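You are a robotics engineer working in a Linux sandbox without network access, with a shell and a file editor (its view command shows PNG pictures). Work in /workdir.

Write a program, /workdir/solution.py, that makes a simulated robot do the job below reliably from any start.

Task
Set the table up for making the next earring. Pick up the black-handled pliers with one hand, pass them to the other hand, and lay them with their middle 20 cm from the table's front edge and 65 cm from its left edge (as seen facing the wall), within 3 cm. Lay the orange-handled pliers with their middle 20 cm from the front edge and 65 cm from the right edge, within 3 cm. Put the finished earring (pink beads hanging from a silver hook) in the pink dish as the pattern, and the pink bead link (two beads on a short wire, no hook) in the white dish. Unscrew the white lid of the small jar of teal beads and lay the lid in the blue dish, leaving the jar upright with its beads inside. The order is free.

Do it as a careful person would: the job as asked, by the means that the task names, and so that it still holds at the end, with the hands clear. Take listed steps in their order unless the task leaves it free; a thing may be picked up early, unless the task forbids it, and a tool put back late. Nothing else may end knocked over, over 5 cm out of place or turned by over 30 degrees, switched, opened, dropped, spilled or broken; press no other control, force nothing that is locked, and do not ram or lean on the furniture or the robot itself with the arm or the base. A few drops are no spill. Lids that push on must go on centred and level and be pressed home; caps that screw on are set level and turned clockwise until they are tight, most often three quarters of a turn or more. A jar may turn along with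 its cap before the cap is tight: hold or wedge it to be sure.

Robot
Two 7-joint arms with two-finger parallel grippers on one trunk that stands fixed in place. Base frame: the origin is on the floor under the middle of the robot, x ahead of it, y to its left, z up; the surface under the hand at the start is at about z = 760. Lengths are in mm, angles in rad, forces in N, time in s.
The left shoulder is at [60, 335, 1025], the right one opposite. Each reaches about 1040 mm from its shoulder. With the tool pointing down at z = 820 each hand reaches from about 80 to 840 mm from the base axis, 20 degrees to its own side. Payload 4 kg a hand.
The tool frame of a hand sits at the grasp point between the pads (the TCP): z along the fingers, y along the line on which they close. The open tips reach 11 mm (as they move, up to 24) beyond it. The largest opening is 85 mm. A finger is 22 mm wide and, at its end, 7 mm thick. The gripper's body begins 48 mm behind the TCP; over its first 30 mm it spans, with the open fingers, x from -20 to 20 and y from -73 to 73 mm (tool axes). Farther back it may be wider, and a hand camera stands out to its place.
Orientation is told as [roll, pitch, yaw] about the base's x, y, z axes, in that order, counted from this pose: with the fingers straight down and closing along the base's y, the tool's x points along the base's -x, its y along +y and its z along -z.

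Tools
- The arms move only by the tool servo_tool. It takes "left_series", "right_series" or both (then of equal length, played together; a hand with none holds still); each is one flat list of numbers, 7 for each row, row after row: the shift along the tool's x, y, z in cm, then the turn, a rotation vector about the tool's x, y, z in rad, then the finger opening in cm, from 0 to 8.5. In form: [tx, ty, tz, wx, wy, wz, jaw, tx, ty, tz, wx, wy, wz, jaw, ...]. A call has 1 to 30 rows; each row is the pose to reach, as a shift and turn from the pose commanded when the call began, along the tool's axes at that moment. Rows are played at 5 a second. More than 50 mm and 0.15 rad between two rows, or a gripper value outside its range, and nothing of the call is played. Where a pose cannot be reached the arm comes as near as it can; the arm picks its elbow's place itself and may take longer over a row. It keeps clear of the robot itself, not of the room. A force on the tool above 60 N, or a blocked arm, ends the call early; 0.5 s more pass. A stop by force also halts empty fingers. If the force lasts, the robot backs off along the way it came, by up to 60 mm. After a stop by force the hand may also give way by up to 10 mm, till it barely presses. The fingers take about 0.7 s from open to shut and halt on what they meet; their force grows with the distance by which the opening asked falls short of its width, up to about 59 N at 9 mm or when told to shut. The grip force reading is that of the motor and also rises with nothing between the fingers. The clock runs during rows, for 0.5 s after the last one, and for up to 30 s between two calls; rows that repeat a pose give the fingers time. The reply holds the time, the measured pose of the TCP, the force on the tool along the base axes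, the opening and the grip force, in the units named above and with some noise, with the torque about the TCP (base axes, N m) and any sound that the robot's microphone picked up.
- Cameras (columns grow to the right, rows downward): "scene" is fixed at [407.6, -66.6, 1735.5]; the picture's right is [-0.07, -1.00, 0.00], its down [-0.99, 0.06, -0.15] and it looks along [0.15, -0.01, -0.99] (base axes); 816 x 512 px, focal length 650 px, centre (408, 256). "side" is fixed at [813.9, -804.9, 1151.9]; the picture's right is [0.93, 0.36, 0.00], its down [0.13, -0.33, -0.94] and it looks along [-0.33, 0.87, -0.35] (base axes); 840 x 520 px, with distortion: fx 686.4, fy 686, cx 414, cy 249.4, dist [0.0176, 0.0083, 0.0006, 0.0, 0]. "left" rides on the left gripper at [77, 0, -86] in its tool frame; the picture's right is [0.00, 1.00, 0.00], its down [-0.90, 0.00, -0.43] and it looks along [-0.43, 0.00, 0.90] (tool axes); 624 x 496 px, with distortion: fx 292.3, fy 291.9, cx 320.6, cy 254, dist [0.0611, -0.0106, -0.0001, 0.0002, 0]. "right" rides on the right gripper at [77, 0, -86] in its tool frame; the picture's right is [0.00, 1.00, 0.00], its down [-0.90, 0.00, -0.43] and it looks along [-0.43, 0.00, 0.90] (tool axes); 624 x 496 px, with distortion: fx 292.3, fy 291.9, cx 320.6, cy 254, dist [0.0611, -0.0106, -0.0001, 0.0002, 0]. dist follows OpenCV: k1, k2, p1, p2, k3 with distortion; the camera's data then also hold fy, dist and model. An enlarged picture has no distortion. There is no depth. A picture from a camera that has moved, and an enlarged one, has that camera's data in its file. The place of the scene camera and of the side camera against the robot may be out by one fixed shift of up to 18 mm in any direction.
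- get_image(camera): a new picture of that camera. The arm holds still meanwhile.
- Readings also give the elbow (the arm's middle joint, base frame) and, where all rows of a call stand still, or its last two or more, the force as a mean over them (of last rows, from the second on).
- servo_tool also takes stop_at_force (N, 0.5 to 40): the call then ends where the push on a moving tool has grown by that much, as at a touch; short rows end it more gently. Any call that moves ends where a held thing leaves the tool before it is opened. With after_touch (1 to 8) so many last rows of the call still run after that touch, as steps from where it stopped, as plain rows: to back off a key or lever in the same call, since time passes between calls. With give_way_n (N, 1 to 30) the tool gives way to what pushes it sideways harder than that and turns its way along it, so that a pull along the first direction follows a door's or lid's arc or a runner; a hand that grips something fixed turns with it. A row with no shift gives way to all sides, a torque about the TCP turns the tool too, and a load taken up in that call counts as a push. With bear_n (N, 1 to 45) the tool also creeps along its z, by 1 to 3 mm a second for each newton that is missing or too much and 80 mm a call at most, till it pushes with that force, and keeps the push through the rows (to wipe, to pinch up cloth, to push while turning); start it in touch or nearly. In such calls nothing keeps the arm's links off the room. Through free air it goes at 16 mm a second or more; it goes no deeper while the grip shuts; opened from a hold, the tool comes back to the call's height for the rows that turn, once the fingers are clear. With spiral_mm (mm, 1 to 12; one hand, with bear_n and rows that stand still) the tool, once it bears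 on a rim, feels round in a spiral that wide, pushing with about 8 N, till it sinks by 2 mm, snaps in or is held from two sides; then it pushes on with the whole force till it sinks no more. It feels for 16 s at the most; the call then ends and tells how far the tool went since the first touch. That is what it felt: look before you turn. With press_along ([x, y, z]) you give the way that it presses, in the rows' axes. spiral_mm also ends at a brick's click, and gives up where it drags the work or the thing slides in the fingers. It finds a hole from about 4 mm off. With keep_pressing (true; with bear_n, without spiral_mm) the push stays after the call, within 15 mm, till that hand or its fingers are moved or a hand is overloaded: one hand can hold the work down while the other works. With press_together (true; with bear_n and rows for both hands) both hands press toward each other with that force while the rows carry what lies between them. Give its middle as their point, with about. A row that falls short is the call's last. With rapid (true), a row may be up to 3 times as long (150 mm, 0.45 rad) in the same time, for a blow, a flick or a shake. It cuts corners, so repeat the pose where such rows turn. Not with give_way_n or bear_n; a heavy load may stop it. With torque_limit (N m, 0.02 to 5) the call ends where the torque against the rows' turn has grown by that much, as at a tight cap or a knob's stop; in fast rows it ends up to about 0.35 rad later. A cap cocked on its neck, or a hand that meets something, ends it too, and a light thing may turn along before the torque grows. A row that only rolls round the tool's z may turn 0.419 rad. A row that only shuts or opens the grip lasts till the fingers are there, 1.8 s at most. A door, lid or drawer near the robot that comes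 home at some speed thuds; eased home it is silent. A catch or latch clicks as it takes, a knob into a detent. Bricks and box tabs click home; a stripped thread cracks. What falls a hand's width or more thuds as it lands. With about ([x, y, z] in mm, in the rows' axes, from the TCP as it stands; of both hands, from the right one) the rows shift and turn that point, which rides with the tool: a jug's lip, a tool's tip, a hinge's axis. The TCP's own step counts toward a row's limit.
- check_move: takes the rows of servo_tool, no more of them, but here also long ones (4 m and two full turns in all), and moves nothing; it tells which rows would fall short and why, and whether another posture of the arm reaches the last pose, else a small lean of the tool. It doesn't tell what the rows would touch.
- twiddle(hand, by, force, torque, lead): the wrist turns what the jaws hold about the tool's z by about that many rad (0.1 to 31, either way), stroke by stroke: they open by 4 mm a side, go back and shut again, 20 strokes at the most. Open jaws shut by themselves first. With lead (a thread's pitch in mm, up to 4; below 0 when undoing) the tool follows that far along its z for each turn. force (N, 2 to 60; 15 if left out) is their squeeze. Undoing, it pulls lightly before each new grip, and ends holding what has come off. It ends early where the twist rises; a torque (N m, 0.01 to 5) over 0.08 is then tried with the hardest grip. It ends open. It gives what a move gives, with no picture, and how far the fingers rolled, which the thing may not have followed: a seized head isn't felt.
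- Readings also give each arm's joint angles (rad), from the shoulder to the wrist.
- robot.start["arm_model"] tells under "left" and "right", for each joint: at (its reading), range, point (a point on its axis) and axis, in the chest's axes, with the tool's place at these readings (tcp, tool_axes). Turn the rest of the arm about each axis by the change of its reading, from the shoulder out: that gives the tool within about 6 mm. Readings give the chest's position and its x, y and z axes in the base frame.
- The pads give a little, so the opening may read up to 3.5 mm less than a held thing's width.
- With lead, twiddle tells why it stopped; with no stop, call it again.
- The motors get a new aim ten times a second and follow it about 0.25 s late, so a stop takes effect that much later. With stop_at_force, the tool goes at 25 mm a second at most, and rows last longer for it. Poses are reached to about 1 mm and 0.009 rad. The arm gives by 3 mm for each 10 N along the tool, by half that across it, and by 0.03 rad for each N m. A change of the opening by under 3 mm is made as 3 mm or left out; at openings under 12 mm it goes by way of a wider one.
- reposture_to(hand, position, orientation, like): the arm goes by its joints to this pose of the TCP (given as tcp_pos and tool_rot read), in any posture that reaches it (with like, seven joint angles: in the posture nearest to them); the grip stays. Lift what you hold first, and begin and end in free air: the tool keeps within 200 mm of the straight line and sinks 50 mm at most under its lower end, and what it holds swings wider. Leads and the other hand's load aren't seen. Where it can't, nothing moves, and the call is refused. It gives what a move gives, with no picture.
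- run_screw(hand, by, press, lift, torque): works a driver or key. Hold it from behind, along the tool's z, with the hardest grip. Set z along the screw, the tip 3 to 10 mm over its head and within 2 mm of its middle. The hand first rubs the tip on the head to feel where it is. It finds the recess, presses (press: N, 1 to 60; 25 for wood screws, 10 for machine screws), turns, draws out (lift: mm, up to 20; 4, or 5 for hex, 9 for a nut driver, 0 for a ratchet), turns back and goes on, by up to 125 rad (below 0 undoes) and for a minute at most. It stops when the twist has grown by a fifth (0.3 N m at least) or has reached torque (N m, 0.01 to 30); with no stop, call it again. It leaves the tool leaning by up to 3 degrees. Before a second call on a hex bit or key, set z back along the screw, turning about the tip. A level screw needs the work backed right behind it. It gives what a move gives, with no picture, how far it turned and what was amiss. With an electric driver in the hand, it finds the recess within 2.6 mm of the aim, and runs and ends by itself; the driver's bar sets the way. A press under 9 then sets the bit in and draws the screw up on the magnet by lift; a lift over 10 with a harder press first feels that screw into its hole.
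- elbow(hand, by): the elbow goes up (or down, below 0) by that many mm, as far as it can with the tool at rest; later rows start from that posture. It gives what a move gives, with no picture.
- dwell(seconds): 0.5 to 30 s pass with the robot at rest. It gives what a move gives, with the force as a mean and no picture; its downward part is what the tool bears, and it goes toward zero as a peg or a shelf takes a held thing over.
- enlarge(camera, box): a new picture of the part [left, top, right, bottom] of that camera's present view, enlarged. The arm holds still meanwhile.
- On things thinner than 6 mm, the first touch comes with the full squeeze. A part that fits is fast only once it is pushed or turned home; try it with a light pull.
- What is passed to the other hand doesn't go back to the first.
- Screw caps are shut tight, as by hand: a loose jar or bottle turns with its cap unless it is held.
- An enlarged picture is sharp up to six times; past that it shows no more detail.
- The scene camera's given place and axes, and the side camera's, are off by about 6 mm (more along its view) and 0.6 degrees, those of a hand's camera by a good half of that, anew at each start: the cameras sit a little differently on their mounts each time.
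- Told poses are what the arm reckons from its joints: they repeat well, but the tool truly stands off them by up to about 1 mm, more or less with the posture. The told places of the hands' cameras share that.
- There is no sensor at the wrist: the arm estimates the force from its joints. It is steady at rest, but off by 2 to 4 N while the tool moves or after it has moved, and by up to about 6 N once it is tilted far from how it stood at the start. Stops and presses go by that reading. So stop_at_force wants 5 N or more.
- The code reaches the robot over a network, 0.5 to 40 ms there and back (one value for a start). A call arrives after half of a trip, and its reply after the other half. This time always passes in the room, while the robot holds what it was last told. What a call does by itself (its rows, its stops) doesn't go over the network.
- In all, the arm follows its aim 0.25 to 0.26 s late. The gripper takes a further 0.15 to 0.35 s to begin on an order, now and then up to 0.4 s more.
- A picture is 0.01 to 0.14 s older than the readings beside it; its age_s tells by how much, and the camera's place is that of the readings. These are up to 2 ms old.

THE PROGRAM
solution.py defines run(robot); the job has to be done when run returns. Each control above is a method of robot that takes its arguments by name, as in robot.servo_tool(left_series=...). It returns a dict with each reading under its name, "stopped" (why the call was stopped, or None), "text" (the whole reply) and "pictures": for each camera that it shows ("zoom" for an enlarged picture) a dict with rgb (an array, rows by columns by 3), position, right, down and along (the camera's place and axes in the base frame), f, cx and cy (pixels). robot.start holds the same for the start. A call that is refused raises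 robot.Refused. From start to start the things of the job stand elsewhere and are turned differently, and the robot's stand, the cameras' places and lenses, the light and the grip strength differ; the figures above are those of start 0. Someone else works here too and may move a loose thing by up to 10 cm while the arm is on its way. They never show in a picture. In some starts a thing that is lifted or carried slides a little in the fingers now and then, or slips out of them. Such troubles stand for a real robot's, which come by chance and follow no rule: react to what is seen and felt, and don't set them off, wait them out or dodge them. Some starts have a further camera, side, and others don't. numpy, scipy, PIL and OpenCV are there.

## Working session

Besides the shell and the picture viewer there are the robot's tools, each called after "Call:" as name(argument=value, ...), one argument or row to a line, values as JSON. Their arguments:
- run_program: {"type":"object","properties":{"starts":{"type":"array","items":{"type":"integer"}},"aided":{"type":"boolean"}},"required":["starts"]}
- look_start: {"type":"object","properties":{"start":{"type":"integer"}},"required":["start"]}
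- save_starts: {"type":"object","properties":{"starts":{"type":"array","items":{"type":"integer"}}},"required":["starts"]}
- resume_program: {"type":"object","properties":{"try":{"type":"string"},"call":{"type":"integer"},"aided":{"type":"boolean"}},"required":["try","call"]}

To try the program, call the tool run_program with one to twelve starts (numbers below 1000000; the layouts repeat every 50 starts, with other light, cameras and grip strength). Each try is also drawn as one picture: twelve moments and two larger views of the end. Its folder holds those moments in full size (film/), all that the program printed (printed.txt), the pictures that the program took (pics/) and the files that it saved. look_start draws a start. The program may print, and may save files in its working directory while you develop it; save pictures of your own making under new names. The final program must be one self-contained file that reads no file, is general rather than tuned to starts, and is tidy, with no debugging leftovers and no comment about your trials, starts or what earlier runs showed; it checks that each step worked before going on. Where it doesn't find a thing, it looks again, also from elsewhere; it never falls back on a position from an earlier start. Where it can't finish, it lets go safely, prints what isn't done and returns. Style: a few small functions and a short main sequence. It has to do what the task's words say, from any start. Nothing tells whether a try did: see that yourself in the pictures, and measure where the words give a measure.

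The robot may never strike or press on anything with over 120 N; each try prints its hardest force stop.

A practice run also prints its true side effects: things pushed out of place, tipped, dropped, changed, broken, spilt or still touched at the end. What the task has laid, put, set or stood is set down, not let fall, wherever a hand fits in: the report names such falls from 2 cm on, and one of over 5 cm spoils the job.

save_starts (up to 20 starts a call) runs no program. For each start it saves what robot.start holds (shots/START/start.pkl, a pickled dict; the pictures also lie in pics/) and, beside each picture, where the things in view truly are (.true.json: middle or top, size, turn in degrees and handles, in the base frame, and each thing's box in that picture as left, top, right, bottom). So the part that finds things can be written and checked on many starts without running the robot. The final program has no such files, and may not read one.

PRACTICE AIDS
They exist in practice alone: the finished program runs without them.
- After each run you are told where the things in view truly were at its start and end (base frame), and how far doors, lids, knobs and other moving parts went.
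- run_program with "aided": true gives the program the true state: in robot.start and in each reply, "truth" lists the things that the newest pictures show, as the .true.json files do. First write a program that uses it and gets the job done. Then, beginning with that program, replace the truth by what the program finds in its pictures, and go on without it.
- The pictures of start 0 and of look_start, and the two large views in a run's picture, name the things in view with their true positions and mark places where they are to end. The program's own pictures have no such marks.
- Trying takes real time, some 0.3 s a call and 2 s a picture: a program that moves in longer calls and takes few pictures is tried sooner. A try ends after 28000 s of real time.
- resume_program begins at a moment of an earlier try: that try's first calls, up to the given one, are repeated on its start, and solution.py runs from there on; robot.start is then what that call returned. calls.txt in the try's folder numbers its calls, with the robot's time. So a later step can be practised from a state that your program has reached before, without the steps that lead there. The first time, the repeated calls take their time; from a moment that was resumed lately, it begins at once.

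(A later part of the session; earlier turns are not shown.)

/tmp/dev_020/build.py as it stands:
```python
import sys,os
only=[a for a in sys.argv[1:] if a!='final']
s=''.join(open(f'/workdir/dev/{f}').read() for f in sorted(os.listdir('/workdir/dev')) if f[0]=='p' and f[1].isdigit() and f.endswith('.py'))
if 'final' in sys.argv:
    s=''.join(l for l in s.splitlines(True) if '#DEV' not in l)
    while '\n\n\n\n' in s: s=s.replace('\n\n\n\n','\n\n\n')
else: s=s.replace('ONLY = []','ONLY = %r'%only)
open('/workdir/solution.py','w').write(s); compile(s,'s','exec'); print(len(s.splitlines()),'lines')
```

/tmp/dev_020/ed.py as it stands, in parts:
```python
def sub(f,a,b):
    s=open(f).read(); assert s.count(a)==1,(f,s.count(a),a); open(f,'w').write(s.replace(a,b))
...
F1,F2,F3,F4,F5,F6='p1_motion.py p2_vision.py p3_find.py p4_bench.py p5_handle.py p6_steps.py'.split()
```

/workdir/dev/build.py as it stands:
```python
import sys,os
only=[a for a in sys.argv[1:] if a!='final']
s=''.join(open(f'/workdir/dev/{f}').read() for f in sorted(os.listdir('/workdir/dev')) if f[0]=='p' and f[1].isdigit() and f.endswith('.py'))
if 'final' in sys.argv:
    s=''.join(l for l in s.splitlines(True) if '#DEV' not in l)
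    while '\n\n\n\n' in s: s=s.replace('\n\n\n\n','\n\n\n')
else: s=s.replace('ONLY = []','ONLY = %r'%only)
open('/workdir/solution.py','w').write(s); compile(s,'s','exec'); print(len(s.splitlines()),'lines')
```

```bash
cd /workdir/dev; cat p3_find.py p4_bench.py
```

```text
# ---------------------------------------------------------------- recognising things

DEBUG = False  #DEV
Seen = namedtuple("Seen", "xy yaw score")
Pliers = namedtuple("Pliers", "handle nose middles colour")

# Pliers lie with the pivot at the origin and the nose along x; `handle` is the left one's centre line,
# and `middles` are the middle of the whole tool and that of the half that carries the pivot.
PLIERS = {
    "black pliers": Pliers(
        along([(-25, 20), (-34.5, 30), (-43.5, 36.5), (-53.5, 41.2), (-63.5, 44), (-74.5, 45.4), (-83, 45.2)], 16),
        30, np.array([(-30, 0), (-33, -21)]), (-0.33, -0.33, -0.33, 0.6)),
    "orange pliers": Pliers(
        along([(-17, 11.8), (-27, 13.4), (-37, 17.5), (-47, 22), (-57, 25.8), (-67, 28), (-77, 28.8), (-83, 28.4)], 16),
        37, np.array([(-25, 0), (-25.5, -12)]), (1.0, -0.4, -0.6, 0.4))}
# The earring's hook from its hinge, which is 8 mm from the middle of the two beads.
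HOOK = along([(3.5, 0), (8, 0), (10.5, 3), (13.8, 4.5), (16.6, 3.2), (17.4, -0.4), (16, -7.4), (17.5, -14.5)], 30)
BEADS = {"earring": "pink dish", "link": "white dish"}
DISHES = ("pink dish", "white dish", "blue dish")
DISH_RADIUS, DISH_HEIGHT, DISH_FLOOR = 39.5, 23.0, 3.0
LID_RADIUS, LID_HEIGHT, JAR_HEIGHT = 22.3, 12.0, 61.0


def blur(image, sigma):
    return cv2.GaussianBlur(np.asarray(image, np.float32), (0, 0), sigma)


def grain(picture):
    """The size of a pixel on the table."""
    return float(np.clip((picture["position"][2] - TABLE) / picture["f"], 0.6, 1.5))


def peaks(view, score, least, apart):
    """The best places of a score map, as indices."""
    tops = np.argwhere((score > least) & (score == ndimage.maximum_filter(score, int(apart / view.cell))))
    return sorted(map(tuple, tops), key=lambda k: -score[k])[:12]


def table_corner(picture, guess, side, radius):
    """The table's front corner on this side: where it is brighter than the floor along both edges."""
    view = View(picture, guess, radius + 150, 1.5, 0)
    light, inner = view.mix(0.33, 0.33, 0.33), ndimage.binary_erosion(view.valid, iterations=6)
    steps = []
    for axis, sign in ((0, 1), (1, -side)):
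        step = sign * ndimage.gaussian_filter(light, 1.5, order=np.eye(2, dtype=int)[axis]) * inner
        inward = 1 if axis else -side
        mean = ndimage.uniform_filter1d(np.tanh(step / 0.1), 81, axis=1 - axis, origin=-40 * inward)
        steps.append(np.maximum(mean, 0))
    score = steps[0] * steps[1] * view.near(guess, radius)
    best = np.unravel_index(np.argmax(score), score.shape)
    log('corner', side, view.xy[best].round(1), score[best])  #DEV
    return view.xy[best] if score[best] > 0.05 else None


def rings(view, radius, least):
    """Circles of this radius, scored by the share of their rim that shows as a sharp edge."""
    tone = blur(view.tone, 0.7)
    slope = cv2.Sobel(tone, cv2.CV_32F, 0, 1) + 1j * cv2.Sobel(tone, cv2.CV_32F, 1, 0)
    inner = ndimage.binary_erosion(view.valid, iterations=4)
    if not inner.any():
        return []
    energy = (np.abs(slope) ** 2).sum(2)
    window = int(5 / view.cell) | 3
    crest = energy - ndimage.minimum_filter(energy, window)
    crest /= ndimage.maximum_filter(energy, window) + 3 * np.median(energy[inner]) + 0.002
    edges = (slope ** 2).sum(2) / (energy + 1e-9) * np.sqrt(crest) * inner
    span = np.arange(-int(radius / view.cell) - 3, int(radius / view.cell) + 4) * view.cell
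    offsets = span[:, None] + 1j * span
    rim = np.exp(-((np.abs(offsets) - radius) / max(view.cell, 1.0)) ** 2)
    kernel = rim * np.exp(2j * np.angle(offsets)) / rim.sum()
    score = sum(cv2.filter2D(np.float32(part(edges)), -1, np.float32(part(kernel)), borderType=cv2.BORDER_CONSTANT)
                for part in (np.real, np.imag))
    return [Seen(view.xy[k], 0.0, score[k]) for k in peaks(view, score, least, radius)]


def glaze(view, xy, inner, outer):
    """The colour of a pale, ring-shaped patch: pink, blue, white or None."""
    tones = view.tone[view.near(xy, outer) & ~view.near(xy, inner) & view.valid]
    if len(tones) < 30 or np.percentile(tones.max(1), 12) < -0.75:
        return None
    red, green, blue = np.median(tones, 0)
    if DEBUG: print('     glaze', xy, np.round([red - green, blue - red, green, np.percentile(tones.max(1), 12)], 2))  #DEV
    if abs(red - green) < 0.07:
        return "white" if abs(blue - red) < 0.17 else None
    return "pink" if 0.07 < red - green < 0.35 else "blue" if blue - red > 0.07 else None


def find_dishes(picture, centre, radius):
    view = View(picture, centre, radius, grain(picture), DISH_HEIGHT)
    return [(f"{glaze(view, ring.xy, 28, 38)} dish", ring) for ring in rings(view, DISH_RADIUS, 0.42)]


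def find_lids(picture, centre, radius, height):
    """White discs of the lid's size whose top is even and not in deep shade."""
    view = View(picture, centre, radius, grain(picture), height)
    light = blur(view.mix(0.33, 0.33, 0.33), 1 / view.cell)
    tops = [(ring, light[view.near(ring.xy, 18)]) for ring in rings(view, LID_RADIUS, 0.33 if height > 30 else 0.45)]
    return [ring for ring, top in tops
            if glaze(view, ring.xy, 0, 19) == "white" and top.std() - 0.2 * top.mean() < 0.07]


def shows_teal(picture, xy):
    """Whether teal beads are seen in the lower half of a jar that stands here."""
    foot = above(xy + 17 * unit(np.arange(12) * np.pi / 6).T, 3)
    jar = uncovered(picture, [np.r_[foot, foot + 30 * UP]]) == 0
    tones = np.log(blur(picture["rgb"], 0.7)[jar] + 8) - table_tone(picture["rgb"][picture["free"] > 0])
    return np.sum((tones @ [-1, 0.5, 0.5] > 0.055) & (tones[:, 1] < -0.1)) > 0.04 * len(tones)


def pliers_marks(kind):
    """Points on the handles (weight above 0) and beside them (below 0)."""
    handle = PLIERS[kind].handle
    across = np.gradient(handle, axis=0) @ [[0, 1], [-1, 0]]
    across /= np.linalg.norm(across, axis=1, keepdims=True)
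    offsets, weights = (0, -2.5, 2.5, -8, 8, -12, 12), (1 / 3,) * 3 + (-1 / 4,) * 4
    points = np.concatenate([handle + offset * across for offset in offsets])
    return np.concatenate([points, points * [1, -1]]), np.tile(np.repeat(weights, len(handle)), 2) / (2 * len(handle))


def handle_colour(view, kind):
    *mix, least = PLIERS[kind].colour
    return np.clip((view.mix(*mix) - least) / 0.4, 0, 1)


def fit_pliers(view, kind, xy, yaw):
    """The pliers' pose, starting from a rough one."""
    points, weights = pliers_marks(kind)
    evidence, pose = handle_colour(view, kind), np.r_[xy, 50 * yaw]
    for sigma in (4.0, 1.2):
        image = blur(evidence, sigma / view.cell)
        fit = minimize(lambda p: -view.sample(image, placed(points, p[:2], p[2] / 50)) @ weights, pose,
                       method="Nelder-Mead", options=dict(initial_simplex=pose + sigma * np.eye(4, 3), xatol=0.05))
        pose = fit.x
    return Seen(pose[:2], wrap(pose[2] / 50), -fit.fun)


def find_pliers(picture, centre, radius, kind):
    view = View(picture, centre, radius, 2.5, 7)
    evidence = blur(handle_colour(view, kind), 0.8)
    points, weights = pliers_marks(kind)
    yaws, scores = np.linspace(-np.pi, np.pi, 48, endpoint=False), []
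    for yaw in yaws:
        kernel = np.zeros((65, 65), np.float32)
        np.add.at(kernel, tuple(np.rint(placed(points + [50, 0], 0, yaw) / view.cell + 32).astype(int).T), weights)
        scores.append(cv2.filter2D(evidence, -1, kernel, borderType=cv2.BORDER_CONSTANT))
    best, fine = yaws[np.argmax(scores, 0)], View(picture, centre, radius, grain(picture), 7)
    fits = [fit_pliers(fine, kind, view.xy[k] + 50 * unit(best[k]), best[k])
            for k in peaks(view, np.max(scores, 0), 0.25, 50)[:4]]
    return sorted((f for f in fits if f.score > 0.58), key=lambda f: -f.score)


def pinkness(view):
    """How much pinker than its surroundings each place is."""
    pink, stride = view.mix(0.5, -1, 0.5), max(int(2 / view.cell), 1)
    ground = ndimage.median_filter(pink[::stride, ::stride], int(18 / (stride * view.cell)) | 1)
    return pink - cv2.resize(ground, pink.shape[::-1])


def pink_specks(picture, centre, radius):
    """Places that may be two pink beads side by side on plain ground, the likeliest first."""
    view = View(picture, centre, radius, 1.0, 3)
    pink = blur(pinkness(view), 1.0) * (blur(view.mix(0, -1, 1), 1.5) > -0.03)
    pair = np.max([np.minimum(view.sample(pink, view.xy + 3 * unit(a)), view.sample(pink, view.xy - 3 * unit(a)))
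                   for a in np.arange(6) * np.pi / 6], 0)
    mottled = blur(np.abs(view.tone - blur(view.tone, 3)).max(2) > 0.1, 11)
    plain = np.clip(6 * ((0.55 if grain(picture) < 1.2 else 0.33) - mottled), 0, 1)
    score = np.minimum(blur(pair, 0.7), pink * 1.5) * plain
    return [Seen(view.xy[k], 0.0, score[k]) for k in peaks(view, score, 0.03, 16)]


def bead_blobs(view, beads):
    """The middle and the axis of each patch that has the shape and the colour of two pink beads."""
    labels, count = ndimage.label(ndimage.binary_dilation(beads, iterations=7))
    for label in range(1, count + 1):
        patch = beads & (labels == label)
        if patch.sum() < 100:
            continue
        xy, (spread, axes) = view.xy[patch].mean(0), np.linalg.eigh(np.cov(view.xy[patch].T))
        width, length = np.sqrt(spread)
        tone, ground = np.median(view.tone[patch], 0), np.median(view.tone[view.near(xy, 16) & view.valid])
        if DEBUG: print('     blob', xy, width, length, tone, ground)  #DEV
        if 0.8 < width < 1.9 and 2.5 < length < 4.1 and tone @ [0.5, -1, 0.5] > 0.1 and tone[1] < ground - 0.2:
            yield xy, bearing(axes[:, 1])


def bead_pairs(picture, centre, least_hook=0.45):
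    """Earrings and links in a close picture; an earring's yaw points from its beads to its hinge."""
    view = View(picture, centre, 42, 0.2, 2.8)
    beads = ndimage.binary_closing(ndimage.binary_opening(blur(pinkness(view), 2) > 0.09, iterations=3), iterations=5)
    light = view.mix(0.33, 0.33, 0.33)
    wire = np.clip(blur(np.abs(blur(light, 0.8) - blur(light, 4)), 3) / 0.05 - 0.3, 0, 1)
    wire *= ndimage.binary_erosion(view.valid, iterations=10) & ~ndimage.binary_dilation(beads, iterations=5)
    hue = blur(view.tone - light[..., None], 3)
    motley = (np.abs(hue - blur(hue, 15)).max(2) > 0.04) & (blur(view.mix(1, 0, -1) > 0.8, 15) < 0.03)
    found = []
    for xy, axis in bead_blobs(view, beads):
        loops = view.sample(wire, placed(list(itertools.product((-9, -8, 8, 9), (-1, 1))), xy, axis)).mean()
        if loops < 0.25 or motley[view.near(xy, 24) & ~view.near(xy, 8) & view.valid].mean() > 0.2:
            continue
        score, yaw = max((view.sample(wire, placed(HOOK * [1, flip], xy + 8 * unit(yaw), yaw + fold)).mean(), yaw)
                         for yaw in (axis, axis + np.pi) for flip in (1, -1) for fold in np.arange(-2.2, 2.2, 0.04))
        found.append(Seen(xy, wrap(yaw), score))
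    # A hook may reach over to the link, so only the pair that it fits best is the earring.
    found.sort(key=lambda seen: -seen.score)
    return [("earring" if seen.score > least_hook and not rank else "link", seen) for rank, seen in enumerate(found)]


def recognise(name, picture, centre, radius):
    """Where the thing may be in this picture, the likeliest place first."""
    if name in PLIERS:
        return find_pliers(picture, centre, radius, name)
    if name in DISHES:
        return [seen for kind, seen in find_dishes(picture, centre, radius) if kind == name]
    if name in BEADS:
        return pink_specks(picture, centre, radius)
    return find_lids(picture, centre, radius, JAR_HEIGHT if name == "jar" else LID_HEIGHT)


# ---------------------------------------------------------------- the table and what is on it

CARRY = 85.0
CAMERA, SIGHT = np.array([77.0, 0.0, -86.0]), np.array([-0.174, 0.0, 0.985])
# Places to search, from the table's left and front edges: a grid, then a wider one between its points.
SEARCH = [*itertools.product((640, 860, 420, 1080), (180, 390, 600)),
          *itertools.product((1190, 970, 750, 530, 310), (490, 280))]


def sight_pose(point, axes):
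    """The pose at carrying height from which the hand's camera sees the point just past the fingers."""
    ray, camera = axes @ SIGHT, axes @ CAMERA
    return point + ray * (CARRY + 25 + camera[2]) / ray[2] - camera, axes


def disc(radius):
    return cv2.getStructuringElement(cv2.MORPH_ELLIPSE, (2 * radius + 1,) * 2)


class Ground:
    """A map, in cells of 1 mm, of how high the things seen by the hands' cameras may be."""
    ORIGIN = np.array([-400, -1400])

    def __init__(self):
        self.heights = np.zeros((2000, 2800), np.uint8)

    def patch(self, centre, radius):
        x, y = np.rint(centre[:2]).astype(int) - self.ORIGIN
        return self.heights[x - radius:x + radius + 1, y - radius:y + radius + 1]

    def note(self, picture, centre, rounds):
        view = View(picture, np.rint(centre), 170, 1.0, 3)
        inner = ndimage.binary_erosion(view.valid, iterations=5)
        tone = np.where(view.valid[..., None], view.tone, 0)
        marks = np.abs(tone - blur(tone, 2)).max(2) > 0.07
        coloured = np.uint8(np.ptp(blur(tone, 1), axis=2) > 0.25) & (tone.max(2) > -0.9)
        bulky = cv2.morphologyEx(coloured, cv2.MORPH_OPEN, disc(9))
        heights = np.max([4 * marks, 12 * (coloured | (tone.max(2) < -0.9)), 65 * bulky], 0)
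        for xy in rounds:
            heights[view.near(xy, DISH_RADIUS + 6)] = 0
        self.patch(centre, 170)[inner] = heights[inner]

    def erase(self, points):
        for xy in points:
            self.patch(xy, 6)[:] = 0

    def crowding(self, centre, places):
        """A function that tells how much a set of points near `centre` gets in the way of things."""
        guess = self.patch(centre, 260).astype(np.float32)
        corner = np.rint(centre[:2]) - 260
        xy = corner + np.moveaxis(np.indices(guess.shape), 0, -1)
        sure = np.minimum(guess, 20)
        for name, seen in places.items():
            r = np.linalg.norm(xy - seen.xy, axis=-1)
            if name in DISHES:
                sure[r < 41] = np.interp(r[r < 41], [25, 38], [DISH_FLOOR, DISH_HEIGHT])
            elif name == "jar":
                sure[r < 24] = JAR_HEIGHT
        layers = np.stack([cv2.dilate(image, disc(margin)) for image, margin in
                           ((sure, 1), (sure, 4), (sure, 10), (guess, 6))], -1)

        def cost(points):
            points = points[points[:, 2] < TABLE + 70]
            x, y = np.clip(np.rint(points[:, :2] - corner).astype(int), 0, 520).T
            depth = (layers[x, y] - np.maximum(points[:, 2:] - TABLE, 0)).max(0, initial=0)
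            return np.minimum(depth / 8, 1) @ [3.0, 0.8, 0.2, 0.3]
        return cost


class Bench:
    """The robot at its table, and where the things were last seen."""

    def __init__(self, robot):
        readings = dict(robot.start)
        self.robot = robot
        self.arms = [Arm(robot, name, readings) for name in ("left", "right")]
        self.ground = Ground()
        self.corners, self.places, self.history, self.stock = {}, {}, {}, {}
        self.blocked, self.fruitless, self.searches = [], Counter(), 2

    def other(self, arm):
        return self.arms[arm is self.arms[0]]

    def table_point(self, from_front, from_side, side):
        """The point this far from the front edge and from the left (1) or right (-1) edge."""
        inward = bearing(self.corners[-side] - self.corners[side])
        return self.corners[side] + from_side * unit(inward) + from_front * unit(inward + side * np.pi / 2)

    def withdraw(self, arm):
        """Frees an empty hand from whatever is between its fingers and lifts it."""
        if arm.load is None and arm.read("grip_force") > 3:
            arm.grip(min(arm.read("opening") + 14, OPEN))
        if arm.position[2] < TABLE + CARRY + 10:
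            arm.rise(TABLE + CARRY + 25 - arm.position[2])

    def park(self, arm):
        position = np.array([430.0, 50 + 520 * arm.side, 1040])
        if np.linalg.norm(arm.position - position) > 20:
            self.withdraw(arm)
            arm.jaw = arm.jaw if arm.load else OPEN
            arm.travel(position, attitude(1.2 * arm.side, 0.44))
            arm.unwind()

    def bring(self, arm, pose, then=()):
        """Makes way for this arm and brings it to a pose over the table."""
        self.park(self.other(arm))
        self.withdraw(arm)
        arm.jaw = arm.jaw if arm.load else OPEN
        arm.travel(*pose, then=then)

    def picture(self, arm, enlarged=None):
        """What the hand's camera sees, or the part `enlarged` of that; the hands are masked out."""
        if enlarged is None:
            picture = self.robot.get_image(camera=arm.name)["pictures"][arm.name]
        else:
            picture = self.robot.enlarge(camera=arm.name, box=[int(b) for b in enlarged])["pictures"]["zoom"]
        # The camera's told place strays a little from the hand's, and it is the hand that has to meet things.
        picture = remount(dict(picture, position=arm.position + arm.axes @ CAMERA), arm.mount)
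        solids = arm.solids()[:13] + self.other(arm).solids() + carried_solids(arm)
        picture = dict(picture, free=uncovered(picture, solids))
        keep(picture)  #DEV
        return picture

    def close_up(self, arm, picture, point, size):
        """An enlarged picture of `size` round a point of the hand's present picture."""
        half = size * picture["f"] / ((point - picture["position"]) @ picture["along"]) * np.array([0.63, 0.5])
        centre = np.clip(project(picture, point), half, picture["rgb"].shape[1::-1] - half)
        return self.picture(arm, [*(centre - half), *(centre + half)])

    def glance(self, arm, xy):
        """Takes a picture and notes the dishes and the clutter round `xy`."""
        picture = self.picture(arm)
        dishes = [(name, seen) for name, seen in find_dishes(picture, xy, 190) if name in DISHES]
        self.places.update(dishes[::-1])
        self.ground.note(picture, xy, [seen.xy for _, seen in dishes])
        log('glance', arm.name, xy.round(), [(n, s.xy.round(1).tolist(), round(float(s.score), 2)) for n, s in dishes])  #DEV
        return picture

    def look_pose(self, arm, xy, least_tilt, aside):
        """A pose to look from; toward the back, where tall things stand, the hand leans in from the front."""
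        if xy[0] > self.corners[1][0] + 520:
            least_tilt, aside = max(least_tilt, 0.55), 0.0
        options = itertools.product((0, 0.6, -0.6, 1.2, -1.2, 1.8, -1.8), (0.35, 0.55, 0.75, 0.95, 1.1))
        for turn, tilt in sorted(options, key=lambda option: 0.2 * abs(option[0] - aside) + option[1]):
            pose = arm.ducked(*sight_pose(above(xy, 0), attitude(arm.outward(xy) + turn, tilt)))
            if tilt >= least_tilt and arm.posture(*pose)[1] > 0.12:
                return pose
        return None

    def look(self, xy, arms=None, least_tilt=0.0, aside=0.0):
        """Brings the handiest camera over a place, if need be turned `aside`; gives its arm."""
        def effort(arm):
            return np.linalg.norm(arm.shoulder[:2] - xy) - 150 * (arm.position[2] < 1020)

        for arm in sorted(arms or self.arms, key=effort):
            pose = self.look_pose(arm, xy, least_tilt, aside)
            if pose:
                self.bring(arm, pose)
                return arm
        return None

    def spot(self, arm, name, xy):
        """The thing, if the hand's camera shows it from where it is."""
        picture = self.glance(arm, xy)
        found = recognise(name, picture, xy, 190)
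        if name in BEADS:
            specks = [s for s in found if s.score > 0.085 or s.score > 0.04 and np.linalg.norm(s.xy - xy) < 12]
            found = self.tell_beads(arm, picture, name, sorted(specks, key=lambda s: np.linalg.norm(s.xy - xy)))
        elif name == "jar":
            # Glare on the glass can hide the beads, so it also counts where an earlier view put the jar.
            found = [seen for seen in found if shows_teal(picture, seen.xy)
                     or name in self.places and np.linalg.norm(seen.xy - self.places[name].xy) < 30]
        log('spot', name, [(s.xy.round(1).tolist(), round(np.degrees(s.yaw)), round(float(s.score), 2)) for s in found])  #DEV
        if found:
            self.places[name] = found[0]
        return found[0] if found else None

    def tell_beads(self, arm, picture, name, specks):
        """Enlarges the specks till one is the thing; once the other pair of beads is sorted, any pair left is."""
        filled = [self.places[dish].xy for other, dish in BEADS.items()
                  if other != name and other in self.history and dish in self.places]
        for speck in [s for s in specks if all(np.linalg.norm(s.xy - xy) > DISH_RADIUS for xy in filled)][:4]:
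            pairs = bead_pairs(self.close_up(arm, picture, above(speck.xy, 3), 76), speck.xy)
            pairs = {name if filled else kind: seen for kind, seen in pairs
                     if all(np.linalg.norm(seen.xy - xy) > DISH_RADIUS for xy in filled)}
            self.places.update(pairs)
            if name in pairs:
                return [pairs[name]]
        return []

    def overview(self, names):
        """Where the fixed camera suggests these things are, short of the stores under the cabinet."""
        for arm in self.arms:
            if arm.load is None:
                self.park(arm)
        picture = self.robot.get_image(camera="scene")["pictures"]["scene"]
        keep(picture)  #DEV
        middle, back = self.table_point(380, 750, 1), self.table_point(CABINET_FRONT + 30, 750, 1)[0]
        return {name: [seen for seen in recognise(name, picture, middle, 560) if seen.xy[0] < back] for name in names}

    def leads(self, name):
        """Places to look for a thing: where it was, where the fixed camera suggests, then all over."""
        if name in self.places:
            yield self.places[name].xy
        if self.fruitless[name] < self.searches:
            for seen in self.overview([name])[name][:4]:
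                yield seen.xy
            for from_side, from_front in SEARCH:
                yield self.table_point(from_front, from_side, 1)

    def find(self, name, arms=None):
        """Looks at the thing from close by, in each new search from another side; gives the arm that is over it."""
        for xy in self.leads(name):
            for _ in range(3):
                arm = self.look(xy, arms, 0.75 * (name == "jar"), aside=(0, 0.6, -0.6)[self.fruitless[name] % 3])
                seen = arm and self.spot(arm, name, xy)
                if not seen:
                    break
                if np.linalg.norm(seen.xy - xy) < 60:
                    return arm
                xy = seen.xy
        self.places.pop(name, None)
        self.fruitless[name] += 1
        raise Trouble(f"the {name} was not found")


def calibrate(bench, arm, corner):
    """Checks the hand's camera against its fingertips, seen before bare table; gives a picture of the corner."""
    axes = attitude(arm.side * np.pi / 2, 0.44)
    for from_front, from_side in ((135, 70), (135, 150), (160, 230), (135, 70)):
        arm.travel(above(corner + [from_front, -from_side * arm.side], 235) - axes @ CAMERA, axes)
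        picture, opening = bench.picture(arm), float(arm.read("opening"))
        tips = {side: bench.close_up(arm, picture, arm.position + arm.axes @ [0, side * opening / 2, 11], 34)
                for side in (-1, 1)}
        mount = fit_mount(tips, arm.position, arm.axes, opening)
        log('mount', mount)  #DEV
        if np.all(np.abs(mount) < [10, 10, 20, 0.025]):
            arm.mount = mount
            break
    return remount(picture, arm.mount)


def take_stock(bench, names):
    stock = {name: found[0] for name, found in bench.overview(names).items() if found}
    log('stock', {n: s.xy.round().tolist() for n, s in stock.items()})  #DEV
    return stock


def survey(bench):
    """Measures the table's front corners with the hands' cameras, and takes stock of the things."""
    for arm in bench.arms:
        bench.park(arm)
    for arm in bench.arms:
        arm.mount = np.zeros(4)
        rough = table_corner(bench.picture(arm), np.array([300.0, 50 + 750 * arm.side]), arm.side, 220)
        if rough is None:
            raise Trouble("the table's corner was not found")
        exact = table_corner(calibrate(bench, arm, rough), rough, arm.side, 40)
        bench.corners[arm.side] = rough if exact is None else exact
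        bench.park(arm)
    for arm in bench.arms:
        arm.cabinet = bench.table_point(CABINET_FRONT, 750, 1)[0]
    bench.places.update(take_stock(bench, [*DISHES, *PLIERS, "jar"]))
    return True
```

```bash
cd /workdir/dev; cat p5_handle.py
```

```text
# ---------------------------------------------------------------- taking and putting

# A way to hold a thing: the pads' lowest corner in the thing's own frame, the hand's heading against the
# thing's yaw, its tilt, the width between the pads, and the opening with which the hand comes and goes.
Hold = namedtuple("Hold", "corner turn tilt width opening")
# A hand with such a hold, with the thing at `xy`, turned by `yaw` and `lift` over the table.
Plan = namedtuple("Plan", "cost arm hold xy yaw lift")
YAWS = np.linspace(-np.pi, np.pi, 24, endpoint=False)


def hand_pose(hold, xy, yaw, lift):
    axes = attitude(yaw + hold.turn, hold.tilt)
    corner = above(placed(hold.corner[:2], xy, yaw), lift + hold.corner[2])
    return corner - axes @ [-11, 0, tip_reach(hold.width)], axes


def bead_holds(name):
    """Beads are taken by the one away from the hook, just over the pads' corner; the squarer, the surer."""
    tilts = np.arange(0.15, 1.0, 0.1)
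    leans = list(zip(tilts, np.interp(tilts, [0.15, 0.35, 0.55, 0.75, 0.95], [3.2, 2.1, 0.7, -0.4, -0.9])))
    for end, skew in itertools.product((0, np.pi), (0, 0.12, -0.12, 0.25, -0.25, 0.5, -0.5, 0.9, -0.9)):
        upright = 9.0 if name == "link" else 3.2 if end else 18.8
        for tilt, ahead in leans + [(0.0, upright)]:
            hold = Hold((*([-3, 0] - ahead * unit(end + skew)), 0), end + skew, tilt, 5.7, 14 + 10 * abs(skew))
            yield 0.5 * tilt + 2.5 * min(tilt, 0.75) ** 2 + (3.5 + 5 * np.sin(2 * tilt)) * abs(skew), hold


def handle_hold(name, side, index, toward_nose, tilt, depth=0.0):
    """Pliers are taken by one handle."""
    handle = PLIERS[name].handle * [1, side] - [0, side * (name == "orange pliers")]
    turn = bearing(handle[index - 1] - handle[index + 1]) + np.pi * (not toward_nose)
    return Hold((*(handle[index] - (0.75 - tilt) * 15 * unit(turn)), -depth), turn, tilt, 10.0, 26.0)


def pliers_holds(name):
    for side, index, toward_nose, tilt in itertools.product((1, -1), (8, 10), (True, False), (0.3, 0.55, 0.75)):
        yield 0.4 * tilt, handle_hold(name, side, index, toward_nose, tilt)


def outline(name):
    """Points that cover a thing, in its own plane."""
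    if name in PLIERS:
        half = along([(PLIERS[name].nose, 5), (0, 0), *PLIERS[name].handle], 40)
        lines = np.concatenate([half, half * [1, -1]])
    else:
        lines = np.concatenate([unit(YAWS).T * radius for radius in (6, 17)])
    return np.concatenate([lines + 5 * unit(angle) for angle in YAWS[::4]])


def carried_solids(arm):
    if arm.load is None:
        return []
    name, hold = arm.load
    position, axes = hand_pose(hold, np.zeros(2), 0.0, 0.0)
    cube = np.array(list(itertools.product((-5, 5), (-5, 5), (-3, 14))))
    points = above(outline(name), 0)[:, None] + cube
    return list(arm.position + (points - position) @ axes @ arm.axes.T)


def approach(plan):
    """The poses to look from, to hover at and to work at."""
    position, axes = hand_pose(*plan[2:])
    point = above(placed(plan.hold.corner[:2], plan.xy, plan.yaw), plan.lift)
    sight = sight_pose(point, attitude(plan.yaw + plan.hold.turn, min(plan.hold.tilt, 0.75)))
    return plan.arm.ducked(*sight), plan.arm.ducked(position + CARRY * UP, axes), (position, axes)


def awkwardness(arm, point, heading):
    return 0.08 * wrap(heading - arm.outward(point)) ** 2


def choose(bench, plans, inertia):
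    """The cheapest plan within reach, counting what the hand would come near and how far it has to turn."""
    crowding = bench.ground.crowding(plans[0].xy, bench.places)
    points = {opening: box_points(hand_boxes(opening), 7).reshape(-1, 3) for opening in {p.hold.opening for p in plans}}

    def cost(plan):
        position, axes = hand_pose(*plan[2:])
        awkward = awkwardness(plan.arm, position, plan.yaw + plan.hold.turn)
        sight = approach(plan)[0]
        shift = min(np.linalg.norm(sight[0] - plan.arm.position) / 2000, 0.2)
        shift += inertia * (not alike(sight, plan.arm.pose))
        blocked = 2 * sum(alike((position, axes), pose) for pose in bench.blocked)
        return plan.cost + awkward + shift + blocked + crowding(position + points[plan.hold.opening] @ axes.T)

    for plan in sorted((p._replace(cost=cost(p)) for p in plans), key=lambda p: p.cost):
        position, axes = hand_pose(*plan[2:])
        clear = np.allclose(plan.arm.ducked(position + 20 * UP, axes)[0][:2], position[:2])
        if clear and all(plan.arm.posture(*pose)[1] > 0.12 for pose in approach(plan)):
            log('plan %.2f' % plan.cost, plan.arm.name, np.round(plan.hold.corner, 1), np.round(plan.hold[1:], 2), np.round(plan.xy, 1), round(np.degrees(plan.yaw)))  #DEV
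            return plan
    raise Trouble("no way to reach it")


def line_up(bench, plans, watched):
    """Plans, looks again from the planned approach, and plans anew, till the plan stands; then hovers."""
    for attempt in range(5):
        plan = choose(bench, plans(), inertia=0.6 * attempt)
        sight, hover, work = approach(plan)
        if attempt and alike(sight, plan.arm.pose):
            plan.arm.jaw = plan.arm.jaw if plan.arm.load else plan.hold.opening
            plan.arm.travel(*hover, then=[work])
            return plan
        bench.bring(plan.arm, sight, then=[hover, work])
        if watched is None:
            bench.glance(plan.arm, plan.xy)
        elif not bench.spot(plan.arm, watched, bench.places[watched].xy):
            bench.find(watched, [plan.arm] if plan.arm.load else None)
    raise Trouble("things keep moving")


def close_on(arm, width):
    opening = arm.jaw
    arm.grip(max(width - 9, 2.5))
    if not arm.holds(width):
        arm.grip(opening)
        raise Trouble("the fingers closed on nothing")


def pick(bench, name, holds, arm_costs):
    """Takes the thing from the table; gives the arm that has it."""
    def plans():
        seen = bench.places[name]
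        return [Plan(cost + extra, arm, hold, seen.xy, seen.yaw, 0.0)
                for cost, hold in holds for arm, extra in arm_costs.items()]

    plan = line_up(bench, plans, name)
    arm, hold = plan.arm, plan.hold
    growth = tip_reach(hold.width) - tip_reach(hold.opening)
    height = arm.lower(hand_pose(*plan[2:])[0] - growth * UP)
    if height > 2:
        bench.blocked.append(hand_pose(*plan[2:]))
    if height > 14:
        raise Trouble("something is in the way")
    arm.rise(growth + 0.3)
    if name in BEADS:  #DEV
        bench.close_up(arm, bench.picture(arm), arm.position + arm.axes @ [-8, 0, 22], 40)  #DEV
        log('pose', repr((KEPT[0], name, arm.position.tolist(), arm.read('tool_rot').tolist(), float(arm.read('opening')), plan.xy.tolist(), float(plan.yaw), float(hold.tilt), float(hold.turn))))  #DEV
    close_on(arm, hold.width)
    arm.load = (name, hold)
    bench.ground.erase(placed(outline(name), plan.xy, plan.yaw))
    arm.rise(CARRY)
    return arm


def release(bench, plan):
    arm, (name, _) = plan.arm, plan.arm.load
    arm.load = None
    arm.grip(plan.hold.opening)
    bench.places[name] = Seen(plan.xy, plan.yaw, 1.0)
    arm.rise(CARRY)


def set_down(bench, plan):
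    """Lowers the load till it touches and lets go; a push would squeeze beads out, so they stop just short."""
    name, position = plan.arm.load[0], hand_pose(*plan[2:])[0]
    dangling = 16 * (name in BEADS)
    if plan.arm.lower(position, 6 + dangling, 3.4 if name in BEADS else -6) > 12 + dangling:
        raise Trouble("something is in the way")
    plan.arm.rise(0.6)
    release(bench, plan)


def miss(name, xy, yaw, goal):
    """How far the thing's middle is from the goal, at the most."""
    middles = PLIERS[name].middles if name in PLIERS else [(0, 0)]
    return np.linalg.norm(placed(middles, xy, yaw) - goal, axis=1).max()


def layings(bench, name, goal, slack):
    """Poses (cost, xy, yaw) that bring the thing's middle to within `slack` of the goal."""
    crowding = bench.ground.crowding(goal, bench.places)
    middle, points = PLIERS[name].middles.mean(0) if name in PLIERS else np.zeros(2), outline(name)
    for yaw, *offset in itertools.product(YAWS, *[np.linspace(-slack, slack, 11)] * 2):
        xy = goal + placed(offset - middle, 0, yaw)
        share = miss(name, xy, yaw, goal) / slack
        if share <= 1:
            yield 0.7 * share ** 3 + 2 * crowding(above(placed(points, xy, yaw), 0)), xy, yaw


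def lay(bench, arm, goal, slack, dearest=6.5):
    """Lays the arm's load on free table at the goal."""
    name, hold = arm.load
    hold, lift = hold._replace(opening=hold.width + 9), max(-hold.corner[2], 0)
    plan = line_up(bench, lambda: [Plan(cost, arm, hold, xy, yaw, lift)
                                   for cost, xy, yaw in layings(bench, name, goal, slack)], None)
    if plan.cost > dearest:
        raise Trouble("there is no room to lay it like this")
    set_down(bench, plan)


def set_aside(bench, arm):
    """Lays the arm's load where both hands can reach it."""
    lay(bench, arm, bench.table_point(260, 760, 1), 90)


def over_dish(bench, arm, dish, lift, middle=(0, 0)):
    """Brings the arm's load over the middle of a dish."""
    _, hold = arm.load
    holds = [hold._replace(tilt=tilt) for tilt in {hold.tilt, 0.15, 0.35, 0.55, 0.75}]
    return line_up(bench, lambda: [
        Plan(2 * abs(h.tilt - hold.tilt), arm, h, bench.places[dish].xy - placed(middle, 0, yaw), yaw, lift)
        for h in holds for yaw in YAWS], dish)
```

```bash
cd /workdir/dev; cat p6_steps.py; cat brief.sh lg.sh ed.py
```

```text
# ---------------------------------------------------------------- the steps
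# Each step first looks whether its part of the job stands done and says so; if not, it makes one try.

# The pliers go within SLACK of their goal; a dish nearer to it than DISH_CLEARANCE is slid, by LEEWAY at most.
SLACK, DISH_CLEARANCE, LEEWAY = 22.0, 65.0, 44.0
DISH_HOLD = Hold((-11, 0, 8), 0, 0.2, 20.0, 20.0)


def contents(bench, dish):
    """The pairs of beads that lie in the dish, by their kind; in doubt, a pair is of the kind that belongs there."""
    arm = bench.find(dish)
    xy = bench.places[dish].xy
    picture = bench.close_up(arm, bench.picture(arm), above(xy, DISH_FLOOR), 90)
    pairs = bead_pairs(picture, xy, least_hook=0.3 if dish == BEADS["earring"] else 0.5)
    log('in dish', [(n, (s.xy - xy).round(1).tolist(), round(float(s.score), 2)) for n, s in pairs])  #DEV
    return {kind: seen for kind, seen in pairs if np.linalg.norm(seen.xy - xy) < 30}


def reaches(arm, xy):
    return any(all(arm.posture(above(xy, height), attitude(arm.outward(xy), tilt))[1] > 0.15 for height in (20, 150))
               for tilt in (0.15, 0.35, 0.75))


def sort_beads(bench, name):
    """Puts the earring or the link in its dish; if the other of the two lies there, that one is moved first."""
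    dish = BEADS[name]
    if name in bench.history:
        pairs = contents(bench, dish)
        if list(pairs) == [name]:
            return True
        del bench.history[name]
        for stray in pairs.keys() - {name}:
            bench.history.pop(stray, None)
            bench.places[stray] = pairs[stray]
            sort_beads(bench, stray)
    if dish not in bench.places:
        bench.find(dish)
    bench.find(name)
    if np.linalg.norm(bench.places[name].xy - bench.places[dish].xy) < 30:
        bench.history[name] = "sorted"
        return True
    costs = {arm: 0 if reaches(arm, bench.places[dish].xy) else 3 for arm in bench.arms}
    arm = pick(bench, name, list(bead_holds(name)), costs)
    if reaches(arm, bench.places[dish].xy):
        set_down(bench, over_dish(bench, arm, dish, DISH_FLOOR, middle=(5 * (name == "earring"), 0)))
        bench.history[name] = "sorted"
    else:
        set_aside(bench, arm)
    return False


def slide_dish(bench, dish, goal):
    """Draws a dish a little away from a goal, with the fingertips inside it; once only, unless it is moved since."""
    xy = bench.places[dish].xy
    left_at, drawn = bench.history.get(dish, (np.inf, 0.0))
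    if np.linalg.norm(xy - left_at) < 20:
        return
    distance = min(DISH_CLEARANCE + 15 - np.linalg.norm(xy - goal), LEEWAY)
    crowding = bench.ground.crowding(xy, {n: s for n, s in bench.places.items() if n != dish})
    rim = above(DISH_RADIUS * unit(YAWS).T, 0)
    way = min((yaw for yaw in YAWS if np.linalg.norm(drawn + distance * unit(yaw)) < LEEWAY + 0.1),
              key=lambda yaw: crowding(rim + [*(xy + distance * unit(yaw)), 0])
              - np.linalg.norm(xy + distance * unit(yaw) - goal) / 10)
    plan = line_up(bench, lambda: [Plan(0, arm, DISH_HOLD, bench.places[dish].xy, yaw, 0.0)
                                   for arm in bench.arms for yaw in (way, way + np.pi)], dish)
    if np.linalg.norm(plan.xy - xy) > 8:
        return
    arm, position, shift = plan.arm, hand_pose(*plan[2:])[0], distance * unit(way)
    bench.history[dish] = (xy, drawn)
    arm.move(position + 30 * UP)
    if not arm.move(position, step=3, stop_at_force=6):
        bench.history[dish] = (xy + shift, drawn + shift)
        arm.move(position + [*(shift + 11 * unit(way)), 0], step=4)
        arm.move(position + [*shift, 0])
    arm.rise(CARRY)
    bench.find(dish)


def make_room(bench, goal):
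    """Looks at the goal, and slides a dish that stands on it just far enough."""
    bench.glance(bench.look(goal), goal)
    for dish in 3 * DISHES:
        if dish in bench.places and np.linalg.norm(bench.places[dish].xy - goal) < DISH_CLEARANCE:
            slide_dish(bench, dish, goal)


def meeting(giver, taker, hold, place):
    """The plan for the taking hand that leaves both arms the most room, with the pliers' middle over `place`."""
    name, given = giver.load

    def room(plan):
        poses = [(giver, hand_pose(given, *plan[3:]))] + [(taker, pose) for pose in approach(plan)]
        return min(arm.posture(*pose)[1] for arm, pose in poses) - 0.1 * abs(wrap(plan.yaw + giver.side * np.pi / 2))

    middle = PLIERS[name].middles[0]
    return max((Plan(0, taker, hold, place - placed(middle, 0, yaw), yaw, CARRY) for yaw in YAWS), key=room)


def hand_over(bench, giver):
    """The other hand takes the pliers by their free handle, in the air; gives that hand's arm."""
    name, given = giver.load
    taker, place = bench.other(giver), bench.table_point(230, 750, 1)
    hold = handle_hold(name, -np.sign(given.corner[1]), 5, False, 0.65, depth=3)._replace(opening=32.0)
    plan = meeting(giver, taker, hold, place)
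    xy, yaw, lift = plan[3:]
    bench.bring(giver, hand_pose(given, xy, yaw, lift))
    sight, hover, work = approach(plan)
    taker.travel(*sight, then=[hover, work])
    seen = fit_pliers(View(bench.picture(taker), place, 110, 0.6, lift + 7), name, xy, yaw)
    log('in hand', (seen.xy - xy).round(1), np.degrees(wrap(seen.yaw - yaw)).round(1), seen.score)  #DEV
    if seen.score < 0.35 or not giver.holds(given.width):
        raise Trouble("the pliers are not where the hand should have them")
    position, axes = hand_pose(hold, seen.xy, seen.yaw, lift)
    taker.jaw = hold.opening
    taker.move(position + 45 * (UP - axes[:, 2]) / 2, axes)
    if taker.move(position, step=4, stop_at_force=6):
        raise Trouble("the second hand met something")
    close_on(taker, hold.width)
    giver.load, taker.load = None, (name, hold)
    bench.history[name] = taker
    giver.grip(given.opening)
    back = giver.position - 70 * giver.axes[:, 2]
    giver.move(back if giver.in_reach([(back, giver.axes, giver.jaw)]) else giver.position + 30 * UP)
    return taker


def lay_pliers(bench, name, side, passing=False):
    goal = bench.table_point(200, 650, side)
    taker = bench.history.get(name)
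    if taker:
        bench.find(name)
        seen = bench.places[name]
        log('pliers off by', miss(name, seen.xy, seen.yaw, goal))  #DEV
        if miss(name, seen.xy, seen.yaw, goal) < SLACK + 3:
            return True
    make_room(bench, goal)
    bench.find(name)
    if passing and not taker:
        holds = [(0, handle_hold(name, handle, index, True, 0.75)) for handle in (1, -1) for index in (11, 12)]
        giver = pick(bench, name, holds, {bench.arms[1]: 0, bench.arms[0]: 1})
        lay(bench, hand_over(bench, giver), goal, SLACK, dearest=4.2)
    else:
        arms = [taker] if passing else bench.arms
        arm = pick(bench, name, list(pliers_holds(name)), {arm: 0.2 * (arm.side != side) for arm in arms})
        bench.history[name] = arm
        lay(bench, arm, goal, SLACK)
    return False


JAR_HOLD = Hold((-5.5, 0, 2), 0, 0.95, 46.0, 66.0)
LID_HOLD = Hold((-2, 0, 3), 0, 0.6, 45.0, 57.0)
LID_LIFT = JAR_HEIGHT - LID_HEIGHT


def stroke(xy, heading, lift=LID_LIFT):
    """The poses of one stroke that turns the lid anticlockwise."""
    return [hand_pose(LID_HOLD, xy, heading + turn, lift) for turn in np.linspace(-0.5, 0.5, 10)]


def lid_sight(xy, heading):
    return sight_pose(above(xy, LID_LIFT), attitude(heading, LID_HOLD.tilt))


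def hold_jar(bench):
    """One hand takes the jar low down, from a side that leaves the other hand room to turn the lid."""
    def turning_cost(arm, xy, heading):
        poses = [lid_sight(xy, heading), *stroke(xy, heading)[::3], *stroke(xy, heading, LID_LIFT + CARRY)[::3]]
        return awkwardness(arm, xy, heading) + 20 * any(arm.posture(*pose)[1] < 0.1 for pose in poses)

    def plans():
        xy = bench.places["jar"].xy
        return [Plan(turning_cost(bench.other(arm), xy, yaw + np.pi), arm, JAR_HOLD, xy, yaw, 0.0)
                for arm in bench.arms for yaw in YAWS]

    plan = line_up(bench, plans, "jar")
    if plan.arm.move(hand_pose(*plan[2:])[0], step=4.5, stop_at_force=6):
        raise Trouble("something is in the way")
    close_on(plan.arm, JAR_HOLD.width)
    return plan


def held_lid(bench, arm, xy):
    """The middle of the lid on the jar that the other hand holds at `xy`."""
    picture = bench.picture(arm)
    view = View(dict(picture, free=np.ones_like(picture["free"])), xy, 45, grain(picture), JAR_HEIGHT)
    for seen in rings(view, LID_RADIUS, 0.33):
        log('lid', [((seen.xy - xy).round(1), seen.score)])  #DEV
        if np.linalg.norm(seen.xy - xy) < 12:
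            return seen.xy
    raise Trouble("the lid is not where it should be")


def unscrew(bench):
    """Turns the lid stroke by stroke till a light pull lifts it; gives the arm that then has it."""
    held = hold_jar(bench)
    arm, heading = bench.other(held.arm), held.yaw + np.pi
    sight = lid_sight(held.xy, heading)
    arm.travel(*sight, then=stroke(held.xy, heading)[::3])
    xy = held_lid(bench, arm, held.xy)
    position, axes = stroke(xy, heading)[0]
    arm.jaw = LID_HOLD.opening
    arm.move(position + 35 * UP, axes)
    if arm.move(position, step=4, stop_at_force=6):
        raise Trouble("the hand met something over the lid")
    bench.history["jar"] = "loosened"
    for count in range(24):
        poses = stroke(xy, heading, LID_LIFT + 0.4 * count)
        close_on(arm, LID_HOLD.width)
        offset = arm.position - poses[0][0]
        arm.play([(position + offset, axes, arm.jaw) for position, axes in poses[1:]])
        if not arm.move(arm.position + 14 * UP, step=1.5, stop_at_force=8) and arm.holds(LID_HOLD.width):
            arm.load = ("lid", LID_HOLD)
            arm.move(arm.position + 20 * UP - 30 * arm.axes[:, 2])
            arm.move(*sight)
            return arm
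        arm.grip(LID_HOLD.opening)
        arm.play([(position, axes, arm.jaw) for position, axes in poses[::-1]])
    raise Trouble("the lid does not come off")


def lid_in_dish(bench, arm):
    xy = bench.places["blue dish"].xy
    picture = bench.picture(arm)
    lids = find_lids(picture, xy, 45, DISH_FLOOR + LID_HEIGHT)
    log('lid in dish', [((s.xy - xy).round(1), s.score) for s in lids])  #DEV
    return any(np.linalg.norm(seen.xy - xy) < 20 for seen in lids)


def move_lid(bench):
    """Brings the lid to the blue dish: from the jar, or from the table if it has come to lie there."""
    if "jar" in bench.history:
        if lid_in_dish(bench, bench.find("blue dish")):
            return True
        jar = bench.places["jar"].xy
        if bench.spot(bench.look(jar, least_tilt=0.75), "jar", jar):
            del bench.history["jar"]
    if "jar" in bench.history:
        bench.find("lid")
        holds = [(tilt, Hold((*(-(2 if tilt > 0.5 else 7) * unit(turn)), 0), turn, tilt, 45.0, 57.0))
                 for turn in YAWS for tilt in (0.3, 0.6)]
        arm = pick(bench, "lid", holds, dict.fromkeys(bench.arms, 0))
    else:
        bench.find("blue dish")
        bench.find("jar")
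        arm = unscrew(bench)
    plan = over_dish(bench, arm, "blue dish", DISH_FLOOR + 12)
    arm.lower(hand_pose(*plan[2:])[0])
    release(bench, plan._replace(hold=plan.hold._replace(opening=50.0)))
    return False


STEPS = {
    "put the earring in the pink dish": lambda bench: sort_beads(bench, "earring"),
    "put the bead link in the white dish": lambda bench: sort_beads(bench, "link"),
    "lay the orange pliers": lambda bench: lay_pliers(bench, "orange pliers", -1),
    "pass and lay the black pliers": lambda bench: lay_pliers(bench, "black pliers", 1, passing=True),
    "unscrew the lid and lay it in the blue dish": move_lid}


# ---------------------------------------------------------------- the job

def clear_hands(bench):
    """Sets down whatever is still held and brings both hands out of the way."""
    for arm in sorted(bench.arms, key=lambda arm: -arm.position[2]):
        if arm.load and arm.gripping:
            set_aside(bench, arm)
        elif arm.load:
            bench.places[arm.load[0]] = Seen(arm.position[:2], 0.0, 0.0)
        arm.load = None
        bench.park(arm)
    return True


def let_go(bench):
    """The last resort: a load goes straight down till something bears it, and is left there."""
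    for arm in bench.arms:
        if arm.load:
            arm.play(arm.line(above(arm.position, 0), arm.axes, 4.0), stop_at_force=6)
        arm.load = None
        bench.withdraw(arm)


def attempt(bench, step):
    try:
        return step(bench)
    except (Trouble, bench.robot.Refused) as trouble:
        log('TROUBLE', trouble)  #DEV
        print('trouble:', str(trouble)[:60])  #DEV
        return None


def free_hands(bench):
    if not any(attempt(bench, clear_hands) for _ in range(3)):
        attempt(bench, let_go)


def persist(bench, step):
    """Repeats a step till it finds its part done; after a trouble the hands are freed first."""
    for _ in range(7):
        done = attempt(bench, step)
        if done:
            return True
        if done is None:
            free_hands(bench)
    return False


def at_rest(bench):
    """Whether the dishes and the pliers lie as they did when this was last asked."""
    before, bench.stock = bench.stock, take_stock(bench, [*DISHES, *PLIERS])
    return bool(before) and all(
        np.linalg.norm(seen.xy - before[name].xy) < 5 and abs(wrap(seen.yaw - before[name].yaw)) < 0.1
        for name, seen in bench.stock.items() if name in before)


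def run(robot):
    bench, undone = Bench(robot), list(STEPS)
    if persist(bench, survey):
        # Later rounds check that all still stands and mend what doesn't, till nothing moves during one.
        for _ in range(4):
            bench.searches += 1
            undone = [name for name, step in STEPS.items()
                      if (not ONLY or any(word in name for word in ONLY)) and not log('=====', name)  #DEV
                      if not persist(bench, step)]
            if attempt(bench, at_rest):
                break
    free_hands(bench)
    for name in undone:
        print("Not done:", name)
#!/bin/bash
# brief.sh RUN section : plans, grips, touches and troubles only
/workdir/dev/lg.sh $1 "$2" | grep -E "^(=====|plan|TROUBLE|repost|lid|spot|in |pliers|room)|TOUCH|stopped|jaw [0-9.]+ ([1-9][0-9]|[5-9])" | sed -E 's/ T \[[^]]*\]//; s/stopped in row/row/; s/; the commanded.*//' | awk '{k=$0; if($0~/jaw/){split($0,a,"jaw "); k=int(a[2]) $2} if(k!=p||$0~/TOUCH|row/)print; p=k}' | cut -c1-${C:-130}
#!/bin/bash
# lg.sh RUNDIR-glob section-regex [lines]
f=$(ls -d /workdir/runs/$1/log.txt | head -1)
awk -v pat="$2" '/^=====/{on=($0~pat)} on||pat=="" {print}' $f | sed -E 's/\[ +/[/g; s/ +\]/]/g; s/ +/ /g; s/\. / /g; s/\.\]/]/g; s/stopped in row ([0-9]+) \([a-z ]+\): the force on the tool changed by as much as was asked.*got/TOUCH \1/' | cut -c1-${W:-190}
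def sub(f,a,b):
    s=open(f).read(); assert s.count(a)==1,(f,s.count(a),a); open(f,'w').write(s.replace(a,b))
def between(f,a,b,new):
    s=open(f).read(); i=s.index(a); j=s.index(b,i) if b else len(s); open(f,'w').write(s[:i]+new+s[j:])
F1,F2,F3,F4,F5,F6='p1_motion.py p2_vision.py p3_find.py p4_bench.py p5_handle.py p6_steps.py'.split()
```

```bash
cd /workdir/dev; cat > e3.py <<'E'
from ed import *
sub(F5,"[3.2, 2.1, 0.7, -0.4, -0.9]","[3.2, 2.1, 0.7, -0.5, -1.2]")
E
python e3.py; python build.py
```

```text
1435 lines
```

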